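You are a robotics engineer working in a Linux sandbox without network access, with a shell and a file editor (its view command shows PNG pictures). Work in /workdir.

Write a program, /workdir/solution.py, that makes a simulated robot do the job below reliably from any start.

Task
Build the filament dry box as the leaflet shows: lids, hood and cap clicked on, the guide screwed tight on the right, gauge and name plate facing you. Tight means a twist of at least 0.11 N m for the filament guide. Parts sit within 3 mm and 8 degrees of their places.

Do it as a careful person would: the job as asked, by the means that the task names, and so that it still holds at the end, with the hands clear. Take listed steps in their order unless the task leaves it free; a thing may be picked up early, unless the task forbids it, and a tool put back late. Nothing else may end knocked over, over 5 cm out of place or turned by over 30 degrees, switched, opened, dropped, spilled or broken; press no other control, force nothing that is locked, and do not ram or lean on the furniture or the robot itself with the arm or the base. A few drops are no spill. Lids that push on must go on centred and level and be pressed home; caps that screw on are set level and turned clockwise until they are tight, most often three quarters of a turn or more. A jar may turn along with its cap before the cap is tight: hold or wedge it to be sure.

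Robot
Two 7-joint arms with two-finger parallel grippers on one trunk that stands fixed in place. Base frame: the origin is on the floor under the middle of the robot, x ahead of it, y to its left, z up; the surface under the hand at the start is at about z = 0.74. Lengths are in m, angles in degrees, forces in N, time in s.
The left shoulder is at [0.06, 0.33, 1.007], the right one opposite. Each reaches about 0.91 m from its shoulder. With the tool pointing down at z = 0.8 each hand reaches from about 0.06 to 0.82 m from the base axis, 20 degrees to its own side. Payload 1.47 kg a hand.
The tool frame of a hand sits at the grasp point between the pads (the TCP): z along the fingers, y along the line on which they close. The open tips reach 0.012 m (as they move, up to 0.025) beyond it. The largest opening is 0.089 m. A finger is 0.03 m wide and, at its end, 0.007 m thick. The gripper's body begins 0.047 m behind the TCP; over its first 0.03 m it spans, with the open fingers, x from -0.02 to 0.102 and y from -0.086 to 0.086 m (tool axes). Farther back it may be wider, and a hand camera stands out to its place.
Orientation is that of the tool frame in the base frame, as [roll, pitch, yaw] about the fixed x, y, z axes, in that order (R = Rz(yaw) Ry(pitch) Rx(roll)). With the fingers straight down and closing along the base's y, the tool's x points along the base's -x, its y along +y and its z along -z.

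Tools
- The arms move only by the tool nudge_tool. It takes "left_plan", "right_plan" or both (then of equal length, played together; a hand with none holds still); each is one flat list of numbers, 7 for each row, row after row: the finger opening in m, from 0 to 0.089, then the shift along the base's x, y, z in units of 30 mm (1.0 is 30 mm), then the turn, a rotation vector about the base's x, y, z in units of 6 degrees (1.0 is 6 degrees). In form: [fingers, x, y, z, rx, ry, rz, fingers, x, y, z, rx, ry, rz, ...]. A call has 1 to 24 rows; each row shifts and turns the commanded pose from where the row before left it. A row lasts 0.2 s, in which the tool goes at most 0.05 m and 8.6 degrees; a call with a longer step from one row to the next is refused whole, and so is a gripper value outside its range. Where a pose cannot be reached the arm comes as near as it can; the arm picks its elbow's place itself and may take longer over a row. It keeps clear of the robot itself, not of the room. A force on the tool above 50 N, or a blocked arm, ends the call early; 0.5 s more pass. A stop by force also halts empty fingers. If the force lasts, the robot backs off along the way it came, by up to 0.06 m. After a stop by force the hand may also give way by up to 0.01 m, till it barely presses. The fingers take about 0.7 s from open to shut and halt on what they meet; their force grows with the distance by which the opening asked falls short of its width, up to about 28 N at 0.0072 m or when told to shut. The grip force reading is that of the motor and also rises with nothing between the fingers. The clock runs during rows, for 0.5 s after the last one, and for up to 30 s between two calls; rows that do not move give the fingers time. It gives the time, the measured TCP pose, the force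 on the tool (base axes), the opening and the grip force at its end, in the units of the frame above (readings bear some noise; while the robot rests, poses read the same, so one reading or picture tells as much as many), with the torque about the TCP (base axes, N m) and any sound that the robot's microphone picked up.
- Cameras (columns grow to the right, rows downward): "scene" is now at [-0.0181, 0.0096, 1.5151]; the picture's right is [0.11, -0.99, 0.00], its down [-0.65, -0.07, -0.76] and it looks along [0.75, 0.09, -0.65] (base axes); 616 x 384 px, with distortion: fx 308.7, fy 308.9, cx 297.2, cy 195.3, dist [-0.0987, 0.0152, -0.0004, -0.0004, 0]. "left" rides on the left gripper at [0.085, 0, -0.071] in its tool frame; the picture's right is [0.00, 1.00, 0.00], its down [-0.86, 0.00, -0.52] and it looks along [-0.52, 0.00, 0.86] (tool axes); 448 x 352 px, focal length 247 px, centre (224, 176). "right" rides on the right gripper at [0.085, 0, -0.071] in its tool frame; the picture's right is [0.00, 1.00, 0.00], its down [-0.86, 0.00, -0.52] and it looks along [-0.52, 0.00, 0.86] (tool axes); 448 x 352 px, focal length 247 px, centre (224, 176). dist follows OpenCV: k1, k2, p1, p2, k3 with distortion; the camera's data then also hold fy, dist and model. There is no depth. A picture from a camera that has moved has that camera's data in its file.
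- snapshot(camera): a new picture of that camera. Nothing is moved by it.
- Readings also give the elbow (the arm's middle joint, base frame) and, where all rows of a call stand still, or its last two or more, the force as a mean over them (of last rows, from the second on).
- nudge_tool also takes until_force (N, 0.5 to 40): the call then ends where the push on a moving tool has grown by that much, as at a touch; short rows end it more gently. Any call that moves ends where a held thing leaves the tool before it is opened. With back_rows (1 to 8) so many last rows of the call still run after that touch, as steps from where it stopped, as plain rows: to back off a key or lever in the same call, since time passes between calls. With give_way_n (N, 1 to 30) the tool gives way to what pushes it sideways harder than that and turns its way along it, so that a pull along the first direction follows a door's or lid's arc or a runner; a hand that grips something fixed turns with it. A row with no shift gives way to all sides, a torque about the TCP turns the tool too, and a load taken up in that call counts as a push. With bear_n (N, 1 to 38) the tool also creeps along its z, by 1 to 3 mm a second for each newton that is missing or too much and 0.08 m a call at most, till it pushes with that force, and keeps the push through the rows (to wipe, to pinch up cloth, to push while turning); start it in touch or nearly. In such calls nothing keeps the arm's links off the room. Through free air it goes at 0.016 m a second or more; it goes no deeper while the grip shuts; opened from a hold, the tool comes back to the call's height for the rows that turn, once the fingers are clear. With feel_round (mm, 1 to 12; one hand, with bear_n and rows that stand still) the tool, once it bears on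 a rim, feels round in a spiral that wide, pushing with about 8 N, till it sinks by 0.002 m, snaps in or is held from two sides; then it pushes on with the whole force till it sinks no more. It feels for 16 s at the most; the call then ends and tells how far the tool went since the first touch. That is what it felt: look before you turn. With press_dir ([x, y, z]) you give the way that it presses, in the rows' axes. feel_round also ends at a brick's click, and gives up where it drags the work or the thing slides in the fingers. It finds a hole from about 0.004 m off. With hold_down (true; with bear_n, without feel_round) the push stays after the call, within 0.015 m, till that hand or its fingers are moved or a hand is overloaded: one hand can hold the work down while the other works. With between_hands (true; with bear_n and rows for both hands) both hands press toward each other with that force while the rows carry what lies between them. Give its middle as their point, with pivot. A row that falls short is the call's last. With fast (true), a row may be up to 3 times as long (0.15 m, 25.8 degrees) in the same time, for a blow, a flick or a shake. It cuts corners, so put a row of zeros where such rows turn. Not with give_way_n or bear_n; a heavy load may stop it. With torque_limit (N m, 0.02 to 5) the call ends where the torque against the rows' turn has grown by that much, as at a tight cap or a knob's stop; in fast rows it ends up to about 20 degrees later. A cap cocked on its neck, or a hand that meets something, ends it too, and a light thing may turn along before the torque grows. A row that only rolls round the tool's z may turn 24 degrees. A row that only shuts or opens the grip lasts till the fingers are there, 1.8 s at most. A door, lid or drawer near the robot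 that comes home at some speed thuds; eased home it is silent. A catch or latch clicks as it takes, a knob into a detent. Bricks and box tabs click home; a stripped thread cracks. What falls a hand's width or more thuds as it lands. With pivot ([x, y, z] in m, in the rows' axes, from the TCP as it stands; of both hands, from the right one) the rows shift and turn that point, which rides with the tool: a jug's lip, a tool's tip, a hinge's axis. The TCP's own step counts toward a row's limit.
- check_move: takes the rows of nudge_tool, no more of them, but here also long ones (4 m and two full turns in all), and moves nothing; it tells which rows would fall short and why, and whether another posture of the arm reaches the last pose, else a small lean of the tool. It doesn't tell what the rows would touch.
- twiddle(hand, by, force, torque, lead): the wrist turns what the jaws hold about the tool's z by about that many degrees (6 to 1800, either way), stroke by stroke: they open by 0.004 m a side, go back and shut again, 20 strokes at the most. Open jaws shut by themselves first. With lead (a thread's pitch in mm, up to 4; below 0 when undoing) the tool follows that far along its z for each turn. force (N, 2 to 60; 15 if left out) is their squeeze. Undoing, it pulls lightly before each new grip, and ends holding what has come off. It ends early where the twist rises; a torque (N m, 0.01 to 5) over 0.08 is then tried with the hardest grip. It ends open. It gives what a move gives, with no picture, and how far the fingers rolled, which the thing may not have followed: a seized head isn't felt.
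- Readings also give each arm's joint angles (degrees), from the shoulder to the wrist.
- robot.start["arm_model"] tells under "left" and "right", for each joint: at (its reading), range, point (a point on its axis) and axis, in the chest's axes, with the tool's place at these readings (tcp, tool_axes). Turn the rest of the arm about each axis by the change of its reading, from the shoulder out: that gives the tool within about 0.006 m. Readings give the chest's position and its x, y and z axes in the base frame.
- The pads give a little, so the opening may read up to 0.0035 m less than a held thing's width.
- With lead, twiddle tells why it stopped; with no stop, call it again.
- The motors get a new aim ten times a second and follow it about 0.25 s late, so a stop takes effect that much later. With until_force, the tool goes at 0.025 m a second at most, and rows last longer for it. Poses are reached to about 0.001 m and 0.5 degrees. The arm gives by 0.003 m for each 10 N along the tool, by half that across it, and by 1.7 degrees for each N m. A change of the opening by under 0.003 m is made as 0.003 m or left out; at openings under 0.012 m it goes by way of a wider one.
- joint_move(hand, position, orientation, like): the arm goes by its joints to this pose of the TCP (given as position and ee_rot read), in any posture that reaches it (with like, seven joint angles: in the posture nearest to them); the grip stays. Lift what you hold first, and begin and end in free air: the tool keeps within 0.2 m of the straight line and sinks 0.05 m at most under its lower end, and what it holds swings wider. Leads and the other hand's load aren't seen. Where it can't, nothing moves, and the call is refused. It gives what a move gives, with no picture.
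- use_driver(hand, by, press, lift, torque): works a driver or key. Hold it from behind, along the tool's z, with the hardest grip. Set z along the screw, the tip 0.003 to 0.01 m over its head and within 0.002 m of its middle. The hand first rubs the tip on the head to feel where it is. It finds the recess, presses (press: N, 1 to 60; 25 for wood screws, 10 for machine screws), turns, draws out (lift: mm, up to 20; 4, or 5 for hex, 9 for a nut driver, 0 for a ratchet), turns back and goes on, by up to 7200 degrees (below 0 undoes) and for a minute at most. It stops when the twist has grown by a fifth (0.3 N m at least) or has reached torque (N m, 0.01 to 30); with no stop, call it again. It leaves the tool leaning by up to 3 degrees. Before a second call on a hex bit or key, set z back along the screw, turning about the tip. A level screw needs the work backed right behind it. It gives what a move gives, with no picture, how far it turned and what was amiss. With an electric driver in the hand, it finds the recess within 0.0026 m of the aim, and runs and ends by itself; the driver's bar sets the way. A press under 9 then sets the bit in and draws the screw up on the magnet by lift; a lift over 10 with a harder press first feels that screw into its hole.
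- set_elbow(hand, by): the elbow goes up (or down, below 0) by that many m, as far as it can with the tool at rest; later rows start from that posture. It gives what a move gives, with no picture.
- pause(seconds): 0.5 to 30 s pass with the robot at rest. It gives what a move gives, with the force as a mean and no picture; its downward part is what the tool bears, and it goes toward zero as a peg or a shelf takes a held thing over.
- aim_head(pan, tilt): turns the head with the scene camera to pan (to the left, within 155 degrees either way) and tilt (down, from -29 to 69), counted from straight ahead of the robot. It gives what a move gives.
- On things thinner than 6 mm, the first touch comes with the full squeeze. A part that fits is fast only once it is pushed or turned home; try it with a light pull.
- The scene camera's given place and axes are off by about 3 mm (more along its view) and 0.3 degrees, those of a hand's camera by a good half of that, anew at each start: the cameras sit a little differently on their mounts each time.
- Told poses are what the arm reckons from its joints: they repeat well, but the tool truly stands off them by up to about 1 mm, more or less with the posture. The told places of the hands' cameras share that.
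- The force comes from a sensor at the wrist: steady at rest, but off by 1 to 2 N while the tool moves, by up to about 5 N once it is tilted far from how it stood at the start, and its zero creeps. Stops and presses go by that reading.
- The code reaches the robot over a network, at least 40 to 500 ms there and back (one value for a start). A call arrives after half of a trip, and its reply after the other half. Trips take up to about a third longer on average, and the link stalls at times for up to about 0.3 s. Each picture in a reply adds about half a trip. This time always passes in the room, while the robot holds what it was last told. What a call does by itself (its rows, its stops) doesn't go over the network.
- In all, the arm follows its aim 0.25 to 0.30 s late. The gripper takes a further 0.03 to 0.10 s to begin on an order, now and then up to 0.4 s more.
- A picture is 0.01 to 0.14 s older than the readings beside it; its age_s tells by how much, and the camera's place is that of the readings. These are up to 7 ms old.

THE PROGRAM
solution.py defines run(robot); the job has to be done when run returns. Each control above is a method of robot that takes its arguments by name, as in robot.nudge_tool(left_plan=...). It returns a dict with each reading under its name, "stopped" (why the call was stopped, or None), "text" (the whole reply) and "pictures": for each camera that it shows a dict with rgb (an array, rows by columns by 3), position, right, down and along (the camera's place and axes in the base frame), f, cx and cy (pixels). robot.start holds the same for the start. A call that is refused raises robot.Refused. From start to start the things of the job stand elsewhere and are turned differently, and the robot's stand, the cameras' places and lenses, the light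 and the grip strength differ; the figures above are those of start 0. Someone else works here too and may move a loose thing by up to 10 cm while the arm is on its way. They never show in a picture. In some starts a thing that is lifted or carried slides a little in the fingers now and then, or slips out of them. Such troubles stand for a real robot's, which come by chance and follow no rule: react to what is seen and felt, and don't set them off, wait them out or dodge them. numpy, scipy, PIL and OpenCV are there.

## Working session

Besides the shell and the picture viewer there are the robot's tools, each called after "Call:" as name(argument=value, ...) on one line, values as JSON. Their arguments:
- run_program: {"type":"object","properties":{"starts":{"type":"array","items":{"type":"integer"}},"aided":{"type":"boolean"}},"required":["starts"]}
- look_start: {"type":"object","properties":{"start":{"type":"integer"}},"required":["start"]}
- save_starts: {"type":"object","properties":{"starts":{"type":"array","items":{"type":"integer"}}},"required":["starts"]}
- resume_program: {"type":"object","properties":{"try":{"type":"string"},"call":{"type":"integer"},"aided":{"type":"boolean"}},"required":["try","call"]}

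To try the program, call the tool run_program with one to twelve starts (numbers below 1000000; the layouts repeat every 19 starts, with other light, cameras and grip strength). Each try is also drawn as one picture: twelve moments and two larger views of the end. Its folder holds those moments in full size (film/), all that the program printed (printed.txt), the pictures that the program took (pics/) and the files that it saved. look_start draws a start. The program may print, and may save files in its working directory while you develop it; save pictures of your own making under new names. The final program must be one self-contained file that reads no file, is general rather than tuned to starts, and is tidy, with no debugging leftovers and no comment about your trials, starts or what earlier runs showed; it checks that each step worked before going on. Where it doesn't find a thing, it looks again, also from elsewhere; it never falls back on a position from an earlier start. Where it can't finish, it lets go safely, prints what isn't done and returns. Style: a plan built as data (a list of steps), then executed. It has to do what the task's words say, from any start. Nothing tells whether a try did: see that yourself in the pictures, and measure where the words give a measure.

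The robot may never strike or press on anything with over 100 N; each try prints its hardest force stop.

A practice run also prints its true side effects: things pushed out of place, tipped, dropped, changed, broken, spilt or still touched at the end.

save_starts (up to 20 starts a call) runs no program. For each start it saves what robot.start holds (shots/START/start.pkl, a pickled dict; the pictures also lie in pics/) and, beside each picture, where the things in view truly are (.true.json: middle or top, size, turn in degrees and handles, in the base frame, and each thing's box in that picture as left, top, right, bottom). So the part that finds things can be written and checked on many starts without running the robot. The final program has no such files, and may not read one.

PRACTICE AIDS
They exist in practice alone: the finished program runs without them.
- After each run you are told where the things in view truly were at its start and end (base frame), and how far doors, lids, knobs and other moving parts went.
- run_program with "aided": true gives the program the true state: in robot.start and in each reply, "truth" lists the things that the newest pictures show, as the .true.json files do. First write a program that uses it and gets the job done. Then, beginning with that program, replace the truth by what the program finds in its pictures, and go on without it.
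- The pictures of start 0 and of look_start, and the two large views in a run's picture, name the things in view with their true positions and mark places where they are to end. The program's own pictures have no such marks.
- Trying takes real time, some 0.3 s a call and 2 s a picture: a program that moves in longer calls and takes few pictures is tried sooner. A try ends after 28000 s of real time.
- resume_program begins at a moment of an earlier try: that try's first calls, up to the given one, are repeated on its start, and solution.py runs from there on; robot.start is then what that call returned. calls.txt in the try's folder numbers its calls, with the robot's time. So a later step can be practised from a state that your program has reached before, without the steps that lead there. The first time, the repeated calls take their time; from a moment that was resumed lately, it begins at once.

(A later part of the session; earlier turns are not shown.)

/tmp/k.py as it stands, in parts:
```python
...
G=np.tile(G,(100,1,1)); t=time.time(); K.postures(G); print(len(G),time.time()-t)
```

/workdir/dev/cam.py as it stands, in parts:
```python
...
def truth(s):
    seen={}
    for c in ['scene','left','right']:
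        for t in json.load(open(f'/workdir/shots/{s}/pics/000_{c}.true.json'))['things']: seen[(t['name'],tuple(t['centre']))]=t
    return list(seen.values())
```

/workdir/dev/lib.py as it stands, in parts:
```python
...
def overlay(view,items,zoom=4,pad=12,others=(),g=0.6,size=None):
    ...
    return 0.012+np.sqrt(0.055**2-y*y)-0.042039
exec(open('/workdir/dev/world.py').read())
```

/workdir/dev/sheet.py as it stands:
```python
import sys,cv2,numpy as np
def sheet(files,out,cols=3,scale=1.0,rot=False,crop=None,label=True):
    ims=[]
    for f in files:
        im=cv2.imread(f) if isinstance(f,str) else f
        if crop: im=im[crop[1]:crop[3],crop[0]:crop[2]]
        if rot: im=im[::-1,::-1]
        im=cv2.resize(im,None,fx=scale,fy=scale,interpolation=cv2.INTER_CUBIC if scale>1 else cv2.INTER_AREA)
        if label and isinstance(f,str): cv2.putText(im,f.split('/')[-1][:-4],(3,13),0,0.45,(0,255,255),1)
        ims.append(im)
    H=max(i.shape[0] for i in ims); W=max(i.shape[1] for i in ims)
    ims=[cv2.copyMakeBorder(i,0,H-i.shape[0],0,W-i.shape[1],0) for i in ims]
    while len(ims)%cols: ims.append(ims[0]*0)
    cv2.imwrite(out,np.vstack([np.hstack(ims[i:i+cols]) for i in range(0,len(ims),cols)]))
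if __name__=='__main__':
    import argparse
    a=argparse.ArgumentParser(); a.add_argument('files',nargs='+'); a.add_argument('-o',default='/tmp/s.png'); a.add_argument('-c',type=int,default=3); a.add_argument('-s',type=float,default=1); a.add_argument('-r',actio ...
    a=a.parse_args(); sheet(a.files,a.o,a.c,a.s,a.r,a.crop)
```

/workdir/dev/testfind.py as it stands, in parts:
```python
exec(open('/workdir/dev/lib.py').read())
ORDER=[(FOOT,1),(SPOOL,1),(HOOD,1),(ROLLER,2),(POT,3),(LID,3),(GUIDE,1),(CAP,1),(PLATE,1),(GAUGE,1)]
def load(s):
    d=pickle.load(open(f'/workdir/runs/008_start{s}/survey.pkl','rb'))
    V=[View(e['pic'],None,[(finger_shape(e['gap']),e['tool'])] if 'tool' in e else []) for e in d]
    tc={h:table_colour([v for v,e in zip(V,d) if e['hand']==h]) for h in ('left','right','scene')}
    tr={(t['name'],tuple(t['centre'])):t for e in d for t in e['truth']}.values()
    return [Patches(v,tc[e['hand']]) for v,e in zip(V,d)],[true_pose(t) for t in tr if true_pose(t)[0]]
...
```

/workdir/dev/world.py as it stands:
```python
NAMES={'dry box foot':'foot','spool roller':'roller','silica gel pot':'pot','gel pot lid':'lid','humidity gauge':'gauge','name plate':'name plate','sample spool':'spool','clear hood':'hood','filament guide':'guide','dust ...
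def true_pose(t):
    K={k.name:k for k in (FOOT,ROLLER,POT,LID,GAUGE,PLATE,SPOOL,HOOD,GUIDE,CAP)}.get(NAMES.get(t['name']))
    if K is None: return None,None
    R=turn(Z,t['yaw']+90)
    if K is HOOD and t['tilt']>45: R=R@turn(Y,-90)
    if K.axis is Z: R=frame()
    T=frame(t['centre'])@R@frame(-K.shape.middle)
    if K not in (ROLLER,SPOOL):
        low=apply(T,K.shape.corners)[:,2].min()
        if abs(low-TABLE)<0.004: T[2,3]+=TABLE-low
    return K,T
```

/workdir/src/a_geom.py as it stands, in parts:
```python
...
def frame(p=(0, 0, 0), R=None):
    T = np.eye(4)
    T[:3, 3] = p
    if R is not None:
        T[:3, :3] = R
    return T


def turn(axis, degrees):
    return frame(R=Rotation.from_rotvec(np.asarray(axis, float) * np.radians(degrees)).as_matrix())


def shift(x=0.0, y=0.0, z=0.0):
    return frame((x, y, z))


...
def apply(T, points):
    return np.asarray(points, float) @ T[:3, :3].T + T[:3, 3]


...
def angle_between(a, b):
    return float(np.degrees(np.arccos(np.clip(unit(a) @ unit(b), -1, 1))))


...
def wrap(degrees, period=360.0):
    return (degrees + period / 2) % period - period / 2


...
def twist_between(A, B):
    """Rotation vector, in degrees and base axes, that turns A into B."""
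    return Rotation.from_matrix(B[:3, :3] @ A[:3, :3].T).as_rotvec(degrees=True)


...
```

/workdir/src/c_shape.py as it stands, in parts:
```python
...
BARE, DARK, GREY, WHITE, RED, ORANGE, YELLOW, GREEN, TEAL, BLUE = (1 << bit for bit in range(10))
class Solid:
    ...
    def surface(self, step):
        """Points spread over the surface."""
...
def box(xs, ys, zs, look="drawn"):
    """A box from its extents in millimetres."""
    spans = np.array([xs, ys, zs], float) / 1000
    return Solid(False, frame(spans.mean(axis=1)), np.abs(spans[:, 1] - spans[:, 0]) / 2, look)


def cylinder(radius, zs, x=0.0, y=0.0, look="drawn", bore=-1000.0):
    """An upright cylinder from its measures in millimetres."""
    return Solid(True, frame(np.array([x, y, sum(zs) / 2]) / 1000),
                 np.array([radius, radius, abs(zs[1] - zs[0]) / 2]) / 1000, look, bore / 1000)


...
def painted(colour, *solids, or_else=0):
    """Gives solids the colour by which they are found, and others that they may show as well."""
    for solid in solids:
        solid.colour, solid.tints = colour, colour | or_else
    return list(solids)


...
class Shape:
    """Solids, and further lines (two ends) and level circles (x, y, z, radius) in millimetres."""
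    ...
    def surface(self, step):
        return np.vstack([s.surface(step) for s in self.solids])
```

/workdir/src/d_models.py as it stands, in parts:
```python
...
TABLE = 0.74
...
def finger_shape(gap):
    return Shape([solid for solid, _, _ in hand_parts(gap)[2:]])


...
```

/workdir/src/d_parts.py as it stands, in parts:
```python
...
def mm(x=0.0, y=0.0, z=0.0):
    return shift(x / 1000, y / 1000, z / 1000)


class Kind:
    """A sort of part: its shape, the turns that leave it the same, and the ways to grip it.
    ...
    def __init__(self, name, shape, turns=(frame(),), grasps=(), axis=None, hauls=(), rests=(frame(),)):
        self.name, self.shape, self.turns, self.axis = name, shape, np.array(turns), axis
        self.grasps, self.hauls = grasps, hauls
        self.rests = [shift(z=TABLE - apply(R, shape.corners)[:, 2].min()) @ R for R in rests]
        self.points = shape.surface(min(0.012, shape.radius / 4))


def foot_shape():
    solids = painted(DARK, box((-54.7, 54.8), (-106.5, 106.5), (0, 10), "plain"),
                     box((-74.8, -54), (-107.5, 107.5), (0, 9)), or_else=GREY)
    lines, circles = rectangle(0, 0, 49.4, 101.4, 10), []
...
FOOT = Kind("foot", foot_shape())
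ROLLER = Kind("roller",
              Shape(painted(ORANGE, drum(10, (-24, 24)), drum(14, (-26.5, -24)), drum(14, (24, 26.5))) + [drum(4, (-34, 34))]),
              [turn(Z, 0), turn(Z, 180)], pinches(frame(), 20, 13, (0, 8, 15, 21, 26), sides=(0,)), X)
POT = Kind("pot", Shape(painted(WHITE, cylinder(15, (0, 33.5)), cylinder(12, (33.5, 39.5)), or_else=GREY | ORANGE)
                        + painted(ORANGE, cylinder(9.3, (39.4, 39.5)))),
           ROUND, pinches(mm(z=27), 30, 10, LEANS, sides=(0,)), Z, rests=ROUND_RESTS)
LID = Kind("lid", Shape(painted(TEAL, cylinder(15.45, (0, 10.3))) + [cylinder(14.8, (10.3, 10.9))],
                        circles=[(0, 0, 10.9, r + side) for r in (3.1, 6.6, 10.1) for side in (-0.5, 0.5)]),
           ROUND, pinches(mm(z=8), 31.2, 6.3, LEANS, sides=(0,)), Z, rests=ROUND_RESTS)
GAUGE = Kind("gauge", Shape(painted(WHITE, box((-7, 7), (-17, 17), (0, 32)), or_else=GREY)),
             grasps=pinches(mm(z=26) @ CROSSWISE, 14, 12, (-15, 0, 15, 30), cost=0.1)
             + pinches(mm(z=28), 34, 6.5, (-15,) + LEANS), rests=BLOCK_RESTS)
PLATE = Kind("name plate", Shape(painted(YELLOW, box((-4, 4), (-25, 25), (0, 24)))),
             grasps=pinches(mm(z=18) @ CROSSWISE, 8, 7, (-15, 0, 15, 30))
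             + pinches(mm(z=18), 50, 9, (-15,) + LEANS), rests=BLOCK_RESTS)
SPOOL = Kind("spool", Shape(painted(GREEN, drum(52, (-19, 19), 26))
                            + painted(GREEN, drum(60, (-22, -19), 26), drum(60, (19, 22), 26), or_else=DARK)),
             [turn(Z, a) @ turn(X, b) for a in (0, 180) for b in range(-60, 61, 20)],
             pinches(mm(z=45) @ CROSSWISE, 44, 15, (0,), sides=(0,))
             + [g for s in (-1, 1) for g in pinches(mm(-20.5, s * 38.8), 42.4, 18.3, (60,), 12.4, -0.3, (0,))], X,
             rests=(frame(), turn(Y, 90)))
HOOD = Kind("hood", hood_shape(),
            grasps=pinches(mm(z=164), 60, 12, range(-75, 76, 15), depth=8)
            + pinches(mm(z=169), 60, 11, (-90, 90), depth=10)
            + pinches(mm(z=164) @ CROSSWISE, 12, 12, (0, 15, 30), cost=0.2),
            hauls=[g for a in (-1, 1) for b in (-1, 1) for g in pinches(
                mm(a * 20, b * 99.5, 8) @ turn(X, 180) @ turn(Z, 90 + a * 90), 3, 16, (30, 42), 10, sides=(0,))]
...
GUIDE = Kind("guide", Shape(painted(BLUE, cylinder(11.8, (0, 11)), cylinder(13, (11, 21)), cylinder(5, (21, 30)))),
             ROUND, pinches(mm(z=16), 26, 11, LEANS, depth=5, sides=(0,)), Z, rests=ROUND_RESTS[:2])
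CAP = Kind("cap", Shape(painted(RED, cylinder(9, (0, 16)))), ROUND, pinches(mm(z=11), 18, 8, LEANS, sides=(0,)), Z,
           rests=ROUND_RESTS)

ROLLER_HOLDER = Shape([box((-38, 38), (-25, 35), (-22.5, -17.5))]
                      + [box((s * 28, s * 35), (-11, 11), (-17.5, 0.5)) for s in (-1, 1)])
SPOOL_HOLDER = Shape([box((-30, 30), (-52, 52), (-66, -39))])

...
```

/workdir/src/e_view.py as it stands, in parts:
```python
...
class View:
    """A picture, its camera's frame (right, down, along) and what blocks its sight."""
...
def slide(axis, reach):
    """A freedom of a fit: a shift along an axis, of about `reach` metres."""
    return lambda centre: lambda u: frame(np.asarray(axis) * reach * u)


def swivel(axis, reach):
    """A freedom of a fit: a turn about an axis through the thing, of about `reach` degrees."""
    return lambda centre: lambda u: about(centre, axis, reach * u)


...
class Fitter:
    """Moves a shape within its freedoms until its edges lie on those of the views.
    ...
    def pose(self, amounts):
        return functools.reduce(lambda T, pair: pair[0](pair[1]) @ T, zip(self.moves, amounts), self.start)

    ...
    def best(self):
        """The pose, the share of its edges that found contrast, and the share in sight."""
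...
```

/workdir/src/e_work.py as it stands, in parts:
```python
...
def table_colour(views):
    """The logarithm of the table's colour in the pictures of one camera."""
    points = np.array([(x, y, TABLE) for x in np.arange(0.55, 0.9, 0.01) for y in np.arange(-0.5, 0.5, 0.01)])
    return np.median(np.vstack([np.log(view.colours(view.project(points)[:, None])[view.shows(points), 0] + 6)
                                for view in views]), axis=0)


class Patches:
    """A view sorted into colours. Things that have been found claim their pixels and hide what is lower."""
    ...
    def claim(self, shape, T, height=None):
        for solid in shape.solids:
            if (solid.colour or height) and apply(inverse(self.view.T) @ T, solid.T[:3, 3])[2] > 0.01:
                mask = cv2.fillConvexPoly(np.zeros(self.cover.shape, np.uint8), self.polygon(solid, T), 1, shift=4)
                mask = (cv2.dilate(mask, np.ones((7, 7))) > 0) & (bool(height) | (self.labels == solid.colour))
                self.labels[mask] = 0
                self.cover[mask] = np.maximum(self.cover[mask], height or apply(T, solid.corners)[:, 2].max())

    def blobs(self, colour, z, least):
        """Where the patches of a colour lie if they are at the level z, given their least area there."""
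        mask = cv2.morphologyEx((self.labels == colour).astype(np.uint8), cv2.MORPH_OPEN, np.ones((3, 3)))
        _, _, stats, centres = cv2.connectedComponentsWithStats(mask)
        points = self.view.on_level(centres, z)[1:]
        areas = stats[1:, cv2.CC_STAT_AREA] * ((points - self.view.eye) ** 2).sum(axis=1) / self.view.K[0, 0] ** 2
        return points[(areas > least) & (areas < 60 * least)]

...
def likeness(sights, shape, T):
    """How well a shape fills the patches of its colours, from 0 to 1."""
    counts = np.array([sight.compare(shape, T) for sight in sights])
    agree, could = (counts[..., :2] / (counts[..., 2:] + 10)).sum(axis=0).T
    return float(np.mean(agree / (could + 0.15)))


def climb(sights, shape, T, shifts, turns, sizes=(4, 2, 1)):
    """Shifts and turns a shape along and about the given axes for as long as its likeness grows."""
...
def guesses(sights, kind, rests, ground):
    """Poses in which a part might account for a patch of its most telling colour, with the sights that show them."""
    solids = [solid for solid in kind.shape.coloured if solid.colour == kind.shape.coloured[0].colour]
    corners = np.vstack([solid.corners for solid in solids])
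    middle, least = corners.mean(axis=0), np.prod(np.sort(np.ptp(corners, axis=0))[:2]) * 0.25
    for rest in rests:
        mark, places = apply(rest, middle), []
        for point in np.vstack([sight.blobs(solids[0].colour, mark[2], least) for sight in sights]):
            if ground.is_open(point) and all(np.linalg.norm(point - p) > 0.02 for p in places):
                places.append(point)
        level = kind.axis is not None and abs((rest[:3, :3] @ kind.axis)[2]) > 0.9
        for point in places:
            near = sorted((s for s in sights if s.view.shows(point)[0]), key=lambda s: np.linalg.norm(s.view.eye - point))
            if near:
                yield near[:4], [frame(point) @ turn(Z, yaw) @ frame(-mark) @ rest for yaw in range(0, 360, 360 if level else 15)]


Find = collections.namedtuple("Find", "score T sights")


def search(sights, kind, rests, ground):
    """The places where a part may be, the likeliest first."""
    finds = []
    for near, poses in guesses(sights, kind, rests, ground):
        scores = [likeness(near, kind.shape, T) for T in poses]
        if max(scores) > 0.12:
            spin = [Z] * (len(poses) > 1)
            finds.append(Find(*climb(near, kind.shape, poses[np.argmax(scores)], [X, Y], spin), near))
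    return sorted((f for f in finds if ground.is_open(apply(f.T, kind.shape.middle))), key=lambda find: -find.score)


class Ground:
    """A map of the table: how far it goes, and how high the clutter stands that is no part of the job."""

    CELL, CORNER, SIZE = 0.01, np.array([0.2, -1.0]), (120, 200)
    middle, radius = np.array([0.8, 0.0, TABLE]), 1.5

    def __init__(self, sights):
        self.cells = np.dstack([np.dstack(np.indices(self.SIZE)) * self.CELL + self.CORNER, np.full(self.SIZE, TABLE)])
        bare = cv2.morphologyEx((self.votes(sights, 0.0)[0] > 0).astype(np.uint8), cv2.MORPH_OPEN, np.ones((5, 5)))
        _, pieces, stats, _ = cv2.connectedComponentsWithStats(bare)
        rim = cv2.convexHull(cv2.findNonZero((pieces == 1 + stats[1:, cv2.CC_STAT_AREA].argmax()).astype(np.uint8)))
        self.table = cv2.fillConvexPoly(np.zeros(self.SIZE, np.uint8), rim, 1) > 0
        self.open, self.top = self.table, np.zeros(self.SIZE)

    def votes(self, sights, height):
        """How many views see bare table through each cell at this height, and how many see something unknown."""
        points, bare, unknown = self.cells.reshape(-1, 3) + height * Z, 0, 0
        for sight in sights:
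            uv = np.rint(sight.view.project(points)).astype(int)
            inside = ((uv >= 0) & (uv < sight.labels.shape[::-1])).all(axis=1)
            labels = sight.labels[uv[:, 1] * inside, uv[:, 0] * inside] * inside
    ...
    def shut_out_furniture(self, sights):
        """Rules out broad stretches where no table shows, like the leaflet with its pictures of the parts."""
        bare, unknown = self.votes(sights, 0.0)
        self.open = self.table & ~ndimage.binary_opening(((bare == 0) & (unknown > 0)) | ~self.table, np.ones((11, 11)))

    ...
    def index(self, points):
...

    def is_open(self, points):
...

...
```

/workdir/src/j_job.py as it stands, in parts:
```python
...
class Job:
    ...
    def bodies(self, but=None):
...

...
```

```bash
cd /workdir && python3 - <<'E'
exec(open('dev/lib.py').read())
for t in truth(0):
    if 'holder' in t['name'] or 'hood' in t['name'] or 'guide' in t['name'] or 'cap' in t['name']: print(t['name'],t['centre'],t['size'],t['yaw'],t.get('foot_top_z'))
d=pickle.load(open('runs/008_start19/survey.pkl','rb'))
print({t['name']:(t['size'],t['foot_top_z']) for e in d for t in e['truth'] if 'holder' in t['name']})
s=open('src/e_work.py').read()
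s=s.replace("(self.labels == solid.colour))","(self.labels & solid.colour > 0))").replace("cv2.morphologyEx((self.labels == colour).astype","cv2.morphologyEx((self.labels & colour > 0).astype")
open('src/e_work.py','w').write(s)
E
cat > /tmp/a.py <<'E'
exec(open('/workdir/dev/testfind.py').read().split("if __name__")[0])
ims=[]
for s,kind,ks in ((20,ROLLER,(1,2)),(26,POT,(0,)),(22,HOOD,(0,))):
    S,TR=load(s); G=Ground(S)
    for K,U in TR:
        if K in (FOOT,SPOOL) or (K is HOOD and kind is not HOOD):
            for p in S: p.claim(K.shape,U)
    G.shut_out_furniture(S); F=search(S,kind,kind.rests if kind is HOOD else kind.rests[:1],G)
    for f in F[:4]: print(s,f.score,f.T[:3,3],len(f.sights))
    for k in ks:
        for p in F[k].sights[:4 if len(ks)==1 else 2]: ims.append(overlay(p.view,[(kind.shape,F[k].T)],size=220,pad=20))
sheet(ims,'/tmp/s.png',6)
E
python3 /tmp/a.py
```

```text
clear hood [0.72, -0.271, 0.789] [0.202, 0.098, 0.172] 43.0 [0.74, 0.838]
filament guide [0.47, -0.269, 0.755] [0.026, 0.026, 0.03] -162.0 [0.74, 0.77]
dust cap [0.521, -0.264, 0.748] [0.018, 0.018, 0.016] -90.0 [0.74, 0.756]
roller holder [0.476, 0.097, 0.751] [0.12, 0.076, 0.023] -95.0 [0.74, 0.763]
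{'roller holder': ([0.12, 0.076, 0.023], [0.74, 0.763]), 'spool holder': ([0.104, 0.06, 0.027], [0.74, 0.767])}
20 0.634034951076941 [ 0.68 -0.08  0.75] 4
20 0.6074766355140188 [ 1.04 -0.55  0.75] 1
20 0.604467076191136 [ 0.67 -0.    0.75] 4
26 0.6032048465863147 [0.45 0.28 0.74] 1
26 0.5541538610652793 [0.78 0.27 0.74] 4
26 0.4814996954579399 [0.51 0.22 0.74] 4
26 0.44630334541981986 [0.5  0.07 0.74] 2
22 0.3358874175297064 [ 0.77 -0.21  0.79] 4
22 0.27754062374420413 [0.49 0.09 0.74] 3
22 0.27086797375058186 [0.63 0.67 0.74] 1
22 0.2492638663102693 [0.56 0.68 0.74] 1
```

View /tmp/s.png

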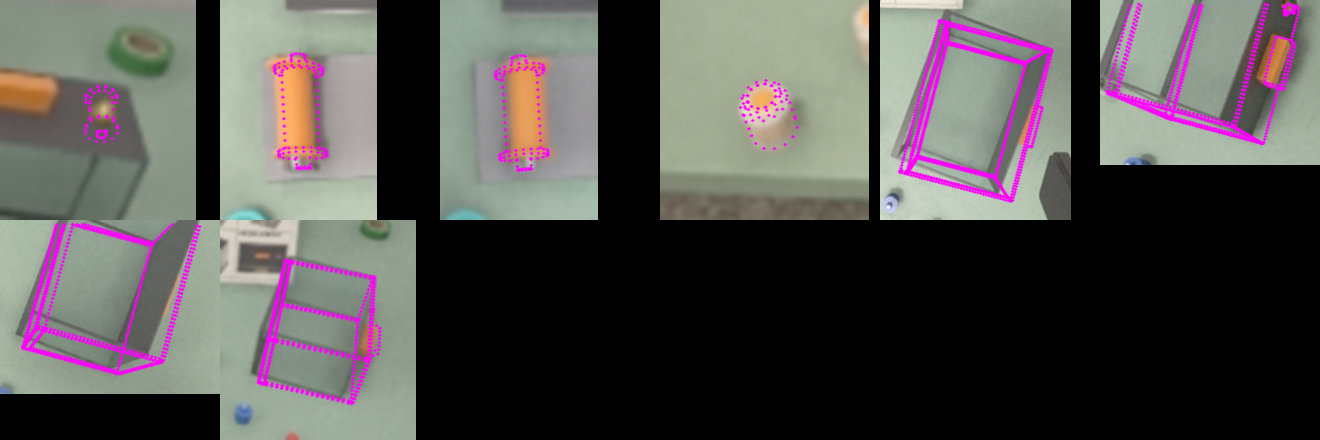

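```bash
cd /workdir && python3 - <<'E'
s=open('src/e_work.py').read()
s=s.replace("could + 0.15","could + 0.4")
i,j=s.index('Find = collections'),s.index('class Ground')
s=s[:i]+'''Find = collections.namedtuple("Find", "score T sights")


def search(sights, kind, ground):
    """The poses in which a part may lie on the table, the likeliest first."""
    finds = []
    for near, poses in guesses(sights, kind, kind.rests, ground):
        scores = np.array([likeness(near, kind.shape, T) for T in poses])
        peaks = (scores >= np.roll(scores, 1)) & (scores >= np.roll(scores, -1)) & (scores > max(0.1, 0.6 * scores.max()))
        for k in np.argsort(-scores * peaks)[:min(2, peaks.sum())]:
            finds.append(Find(*climb(near, kind.shape, poses[k], [X, Y], [Z] * (len(poses) > 1)), near))
    return sorted((f for f in finds if ground.is_open(apply(f.T, kind.shape.middle))), key=lambda find: -find.score)


def recognise(sights, kind, count, ground, bodies):
    """Finds up to `count` things of a kind by colour and edges, and claims their pixels."""
    finds, rough = [], search(sights, kind, ground)
    for score, T, near in rough[:4 * count + 2]:
        if score > max(0.2, 0.5 * rough[0].score):
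            reach = 0.004 + kind.shape.radius / 12
            wide = [slide(X, reach), slide(Y, reach)] + [swivel(Z, 8)] * (not kind.stands_round(T))
            fit = Fitter([sight.view for sight in near[:2]], kind.shape, T, wide, others=bodies).best()
            finds.append(Find(np.sqrt(fit.score) * (1.0 if T[2, 2] > 0.9 else 0.92), fit.T, near))
    for _ in range(count):
        merit, T = max(((f.score * likeness(f.sights, kind.shape, f.T), f.T) for f in finds),
                       key=lambda pair: pair[0], default=(0, None))
        if merit < 0.15:
            return
        for sight in sights:
            sight.claim(kind.shape, T)
        yield merit, T


'''+s[j:]
s=s.replace('''        level = kind.axis is not None and abs((rest[:3, :3] @ kind.axis)[2]) > 0.9
''','''        yaws = (0,) if kind.stands_round(rest) else range(0, 360, 15)
''').replace("for yaw in range(0, 360, 360 if level else 15)]","for yaw in yaws]")
open('src/e_work.py','w').write(s)
s=open('src/d_parts.py').read()
s=s.replace('''        self.points = shape.surface(min(0.012, shape.radius / 4))
''','''        self.points = shape.surface(min(0.012, shape.radius / 4))

    def stands_round(self, T):
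        """Whether a turn about the vertical leaves the part the same in this pose."""
        return self.axis is not None and abs(T[2, :3] @ self.axis) > 0.99
''')
s=s.replace('''        self.rests = [shift(z=TABLE - apply(R, shape.corners)[:, 2].min()) @ R for R in rests]''','''        self.rests = [shift(z=TABLE - apply(R, shape.corners)[:, 2].min() + R[2, 3]) @ R for R in rests]''')
s=s.replace("self.rests = [shift(z=TABLE - apply(R, shape.corners)[:, 2].min() + R[2, 3]) @ R for R in rests]","self.rests = [shift(z=TABLE - (shape.corners @ R[2, :3]).min()) @ R for R in rests]")
s=s.replace("(0, 8, 15, 21, 26), sides=(0,)), X)","(0, 8, 15, 21, 26), sides=(0,)), X,\n              rests=(mm(z=8.5), frame()))")
s=s.replace("rests=(frame(), turn(Y, 90)))\nHOOD","rests=(mm(z=6), turn(Y, 90)))\nHOOD")
s=s.replace("painted(WHITE, cylinder(15, (0, 33.5)), cylinder(12, (33.5, 39.5)), or_else=GREY | ORANGE)","painted(WHITE | GREY, cylinder(15, (0, 33.5)), cylinder(12, (33.5, 39.5)), or_else=ORANGE)")
s=s.replace("painted(WHITE, box((-7, 7), (-17, 17), (0, 32)), or_else=GREY)","painted(WHITE | GREY, box((-7, 7), (-17, 17), (0, 32)))")
i,j=s.index('ROLLER_HOLDER = '),s.index('SPOOL_HOLDER = ')
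s=s[:i]+'''RACK = Kind("roller rack", Shape(painted(WHITE | GREY, box((-38, 38), (-60, 60), (0, 5)), or_else=DARK)
                                 + [box((a * 28, a * 35), (b * 24, b * 46), (5, 23), "plain")
                                    for a in (-1, 1) for b in (-1, 1)]))
'''+s[j:]
open('src/d_parts.py','w').write(s)
s=open('dev/world.py').read()
s=s.replace("'dust cap':'cap'}","'dust cap':'cap','roller holder':'roller rack'}").replace("GUIDE,CAP)}","GUIDE,CAP,RACK)}")
open('dev/world.py','w').write(s)
E
cat > dev/testfind.py <<'E'
exec(open('/workdir/dev/lib.py').read())
ORDER=[(FOOT,1),(SPOOL,1),(HOOD,1),(ROLLER,2),(RACK,1),(POT,3),(LID,3),(GUIDE,1),(CAP,1),(PLATE,1),(GAUGE,1)]
def load(f):
    d=pickle.load(open(f,'rb'))
    V=[View(e['pic'],e.get('T'),[(finger_shape(e['gap']),e['tool'])] if 'tool' in e else []) for e in d]
    tc={h:table_colour([v for v,e in zip(V,d) if e['hand']==h]) for h in ('left','right','scene')}
    tr={(t['name'],tuple(t['centre'])):t for e in d for t in e['truth']}.values()
    return [Patches(v,tc[e['hand']]) for v,e in zip(V,d)],[true_pose(t) for t in tr if true_pose(t)[0]]
def err(kind,T,TR):
    c=apply(T,kind.shape.middle); U=min((U for K,U in TR if K is kind),key=lambda U:np.linalg.norm(apply(U,kind.shape.middle)-c))
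    e=np.linalg.norm(apply(U,kind.shape.middle)-c)*1000; a=np.linalg.norm(twist_between(U,T)); a=angle_between(T[:3,2],U[:3,2]) if kind.axis is Z else a if kind in(HOOD,FOOT) else max(abs(wrap(a,180)),angle_between(T[:3,2],U[:3,2]))
    return e,a
if __name__=='__main__':
  for f in sys.argv[1:]:
    S,TR=load(f); G=Ground(S); out=[]; t0=time.time(); bodies=[]
    for kind,n in ORDER:
        R=list(recognise(S,kind,n+1,G,bodies)) if 0 else list(recognise(S,kind,n,G,bodies))
        out.append(kind.name[-4:]+('MISS' if len(R)<n else ''))
        for m,T in R:
            e,a=err(kind,T,TR); out.append(f"{m*100:.0f}"+(f"[{e:.0f}/{a:.0f}]" if e>4 or a>4 else '')); bodies.append((kind.shape,T))
        if kind is FOOT: G.shut_out_furniture(S)
    print(f.split('/')[-2][-2:],' '.join(out),f'{time.time()-t0:.0f}s',flush=True)
E
ls runs/008*/survey.pkl | xargs -P2 -n5 python3 dev/testfind.py
```

```text
24 foot 69 pool 55 hood 36 ller 57 52 rack 62 pot 55 41[5/0] 23 lid 58 56 53 uide 51 cap 53 late 60 auge 41[1/5] 28s
19 foot 63 pool 52 hood 29 ller 50 50 rack 54 pot 56 52 48 lid 59[2/180] 57[2/180] 57[1/180] uide 47 cap 53 late 69 auge 48 29s
25 foot 48[2/180] pool 51 hood 38 ller 49 48 rack 50 pot 53 45 39 lid 56[3/180] 53[3/180] 52[3/180] uide 46 cap 51 late 65 auge 57 23s
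20 foot 66 pool 48 hood 46 ller 53 44 rack 51 pot 42 40 31 lid 63[1/180] 60[1/180] 53[1/180] uide 47 cap 54 late 51 auge 63 27s
26 foot 67 pool 51 hood 41 ller 50 43 rack 58 pot 44 38 38[12/0] lid 53[1/180] 53[2/180] 38 uide 47 cap 54 late 58 auge 45[2/90] 30s
21 foot 73 pool 59 hood 29 ller 64 57 rack 54 pot 59 50 49 lid 70 65 61 uide 46 cap 45 late 55 auge 58 28s
27 foot 65 pool 54 hood 36 ller 49 39 rack 59 pot 50 48 46 lid 58[1/180] 55[2/180] 54 uide 48 cap 58[4/0] late 38 auge 41 28s
22 foot 70 pool 48 hood 28 ller 49 48 rack 37 pot 42 34[4/0] 32 lid 55[4/180] 53[4/180] 52[3/180] uide 40 cap 51 late 40[6/0] auge 62 29s
28 foot 60 pool 53 hood 40 ller 52[10/0] 41[4/1] rack 53 pot 56 54 40 lid 59 56 56 uide 54 cap 56 late 63 auge 32[5/0] 27s
23 foot 69 pool 54 hood 50 ller 52 51 rack 54 pot 47 45 40 lid 63[2/180] 62[3/180] 64[2/180] uide 58 cap 58 late 61 auge 57 24s
```

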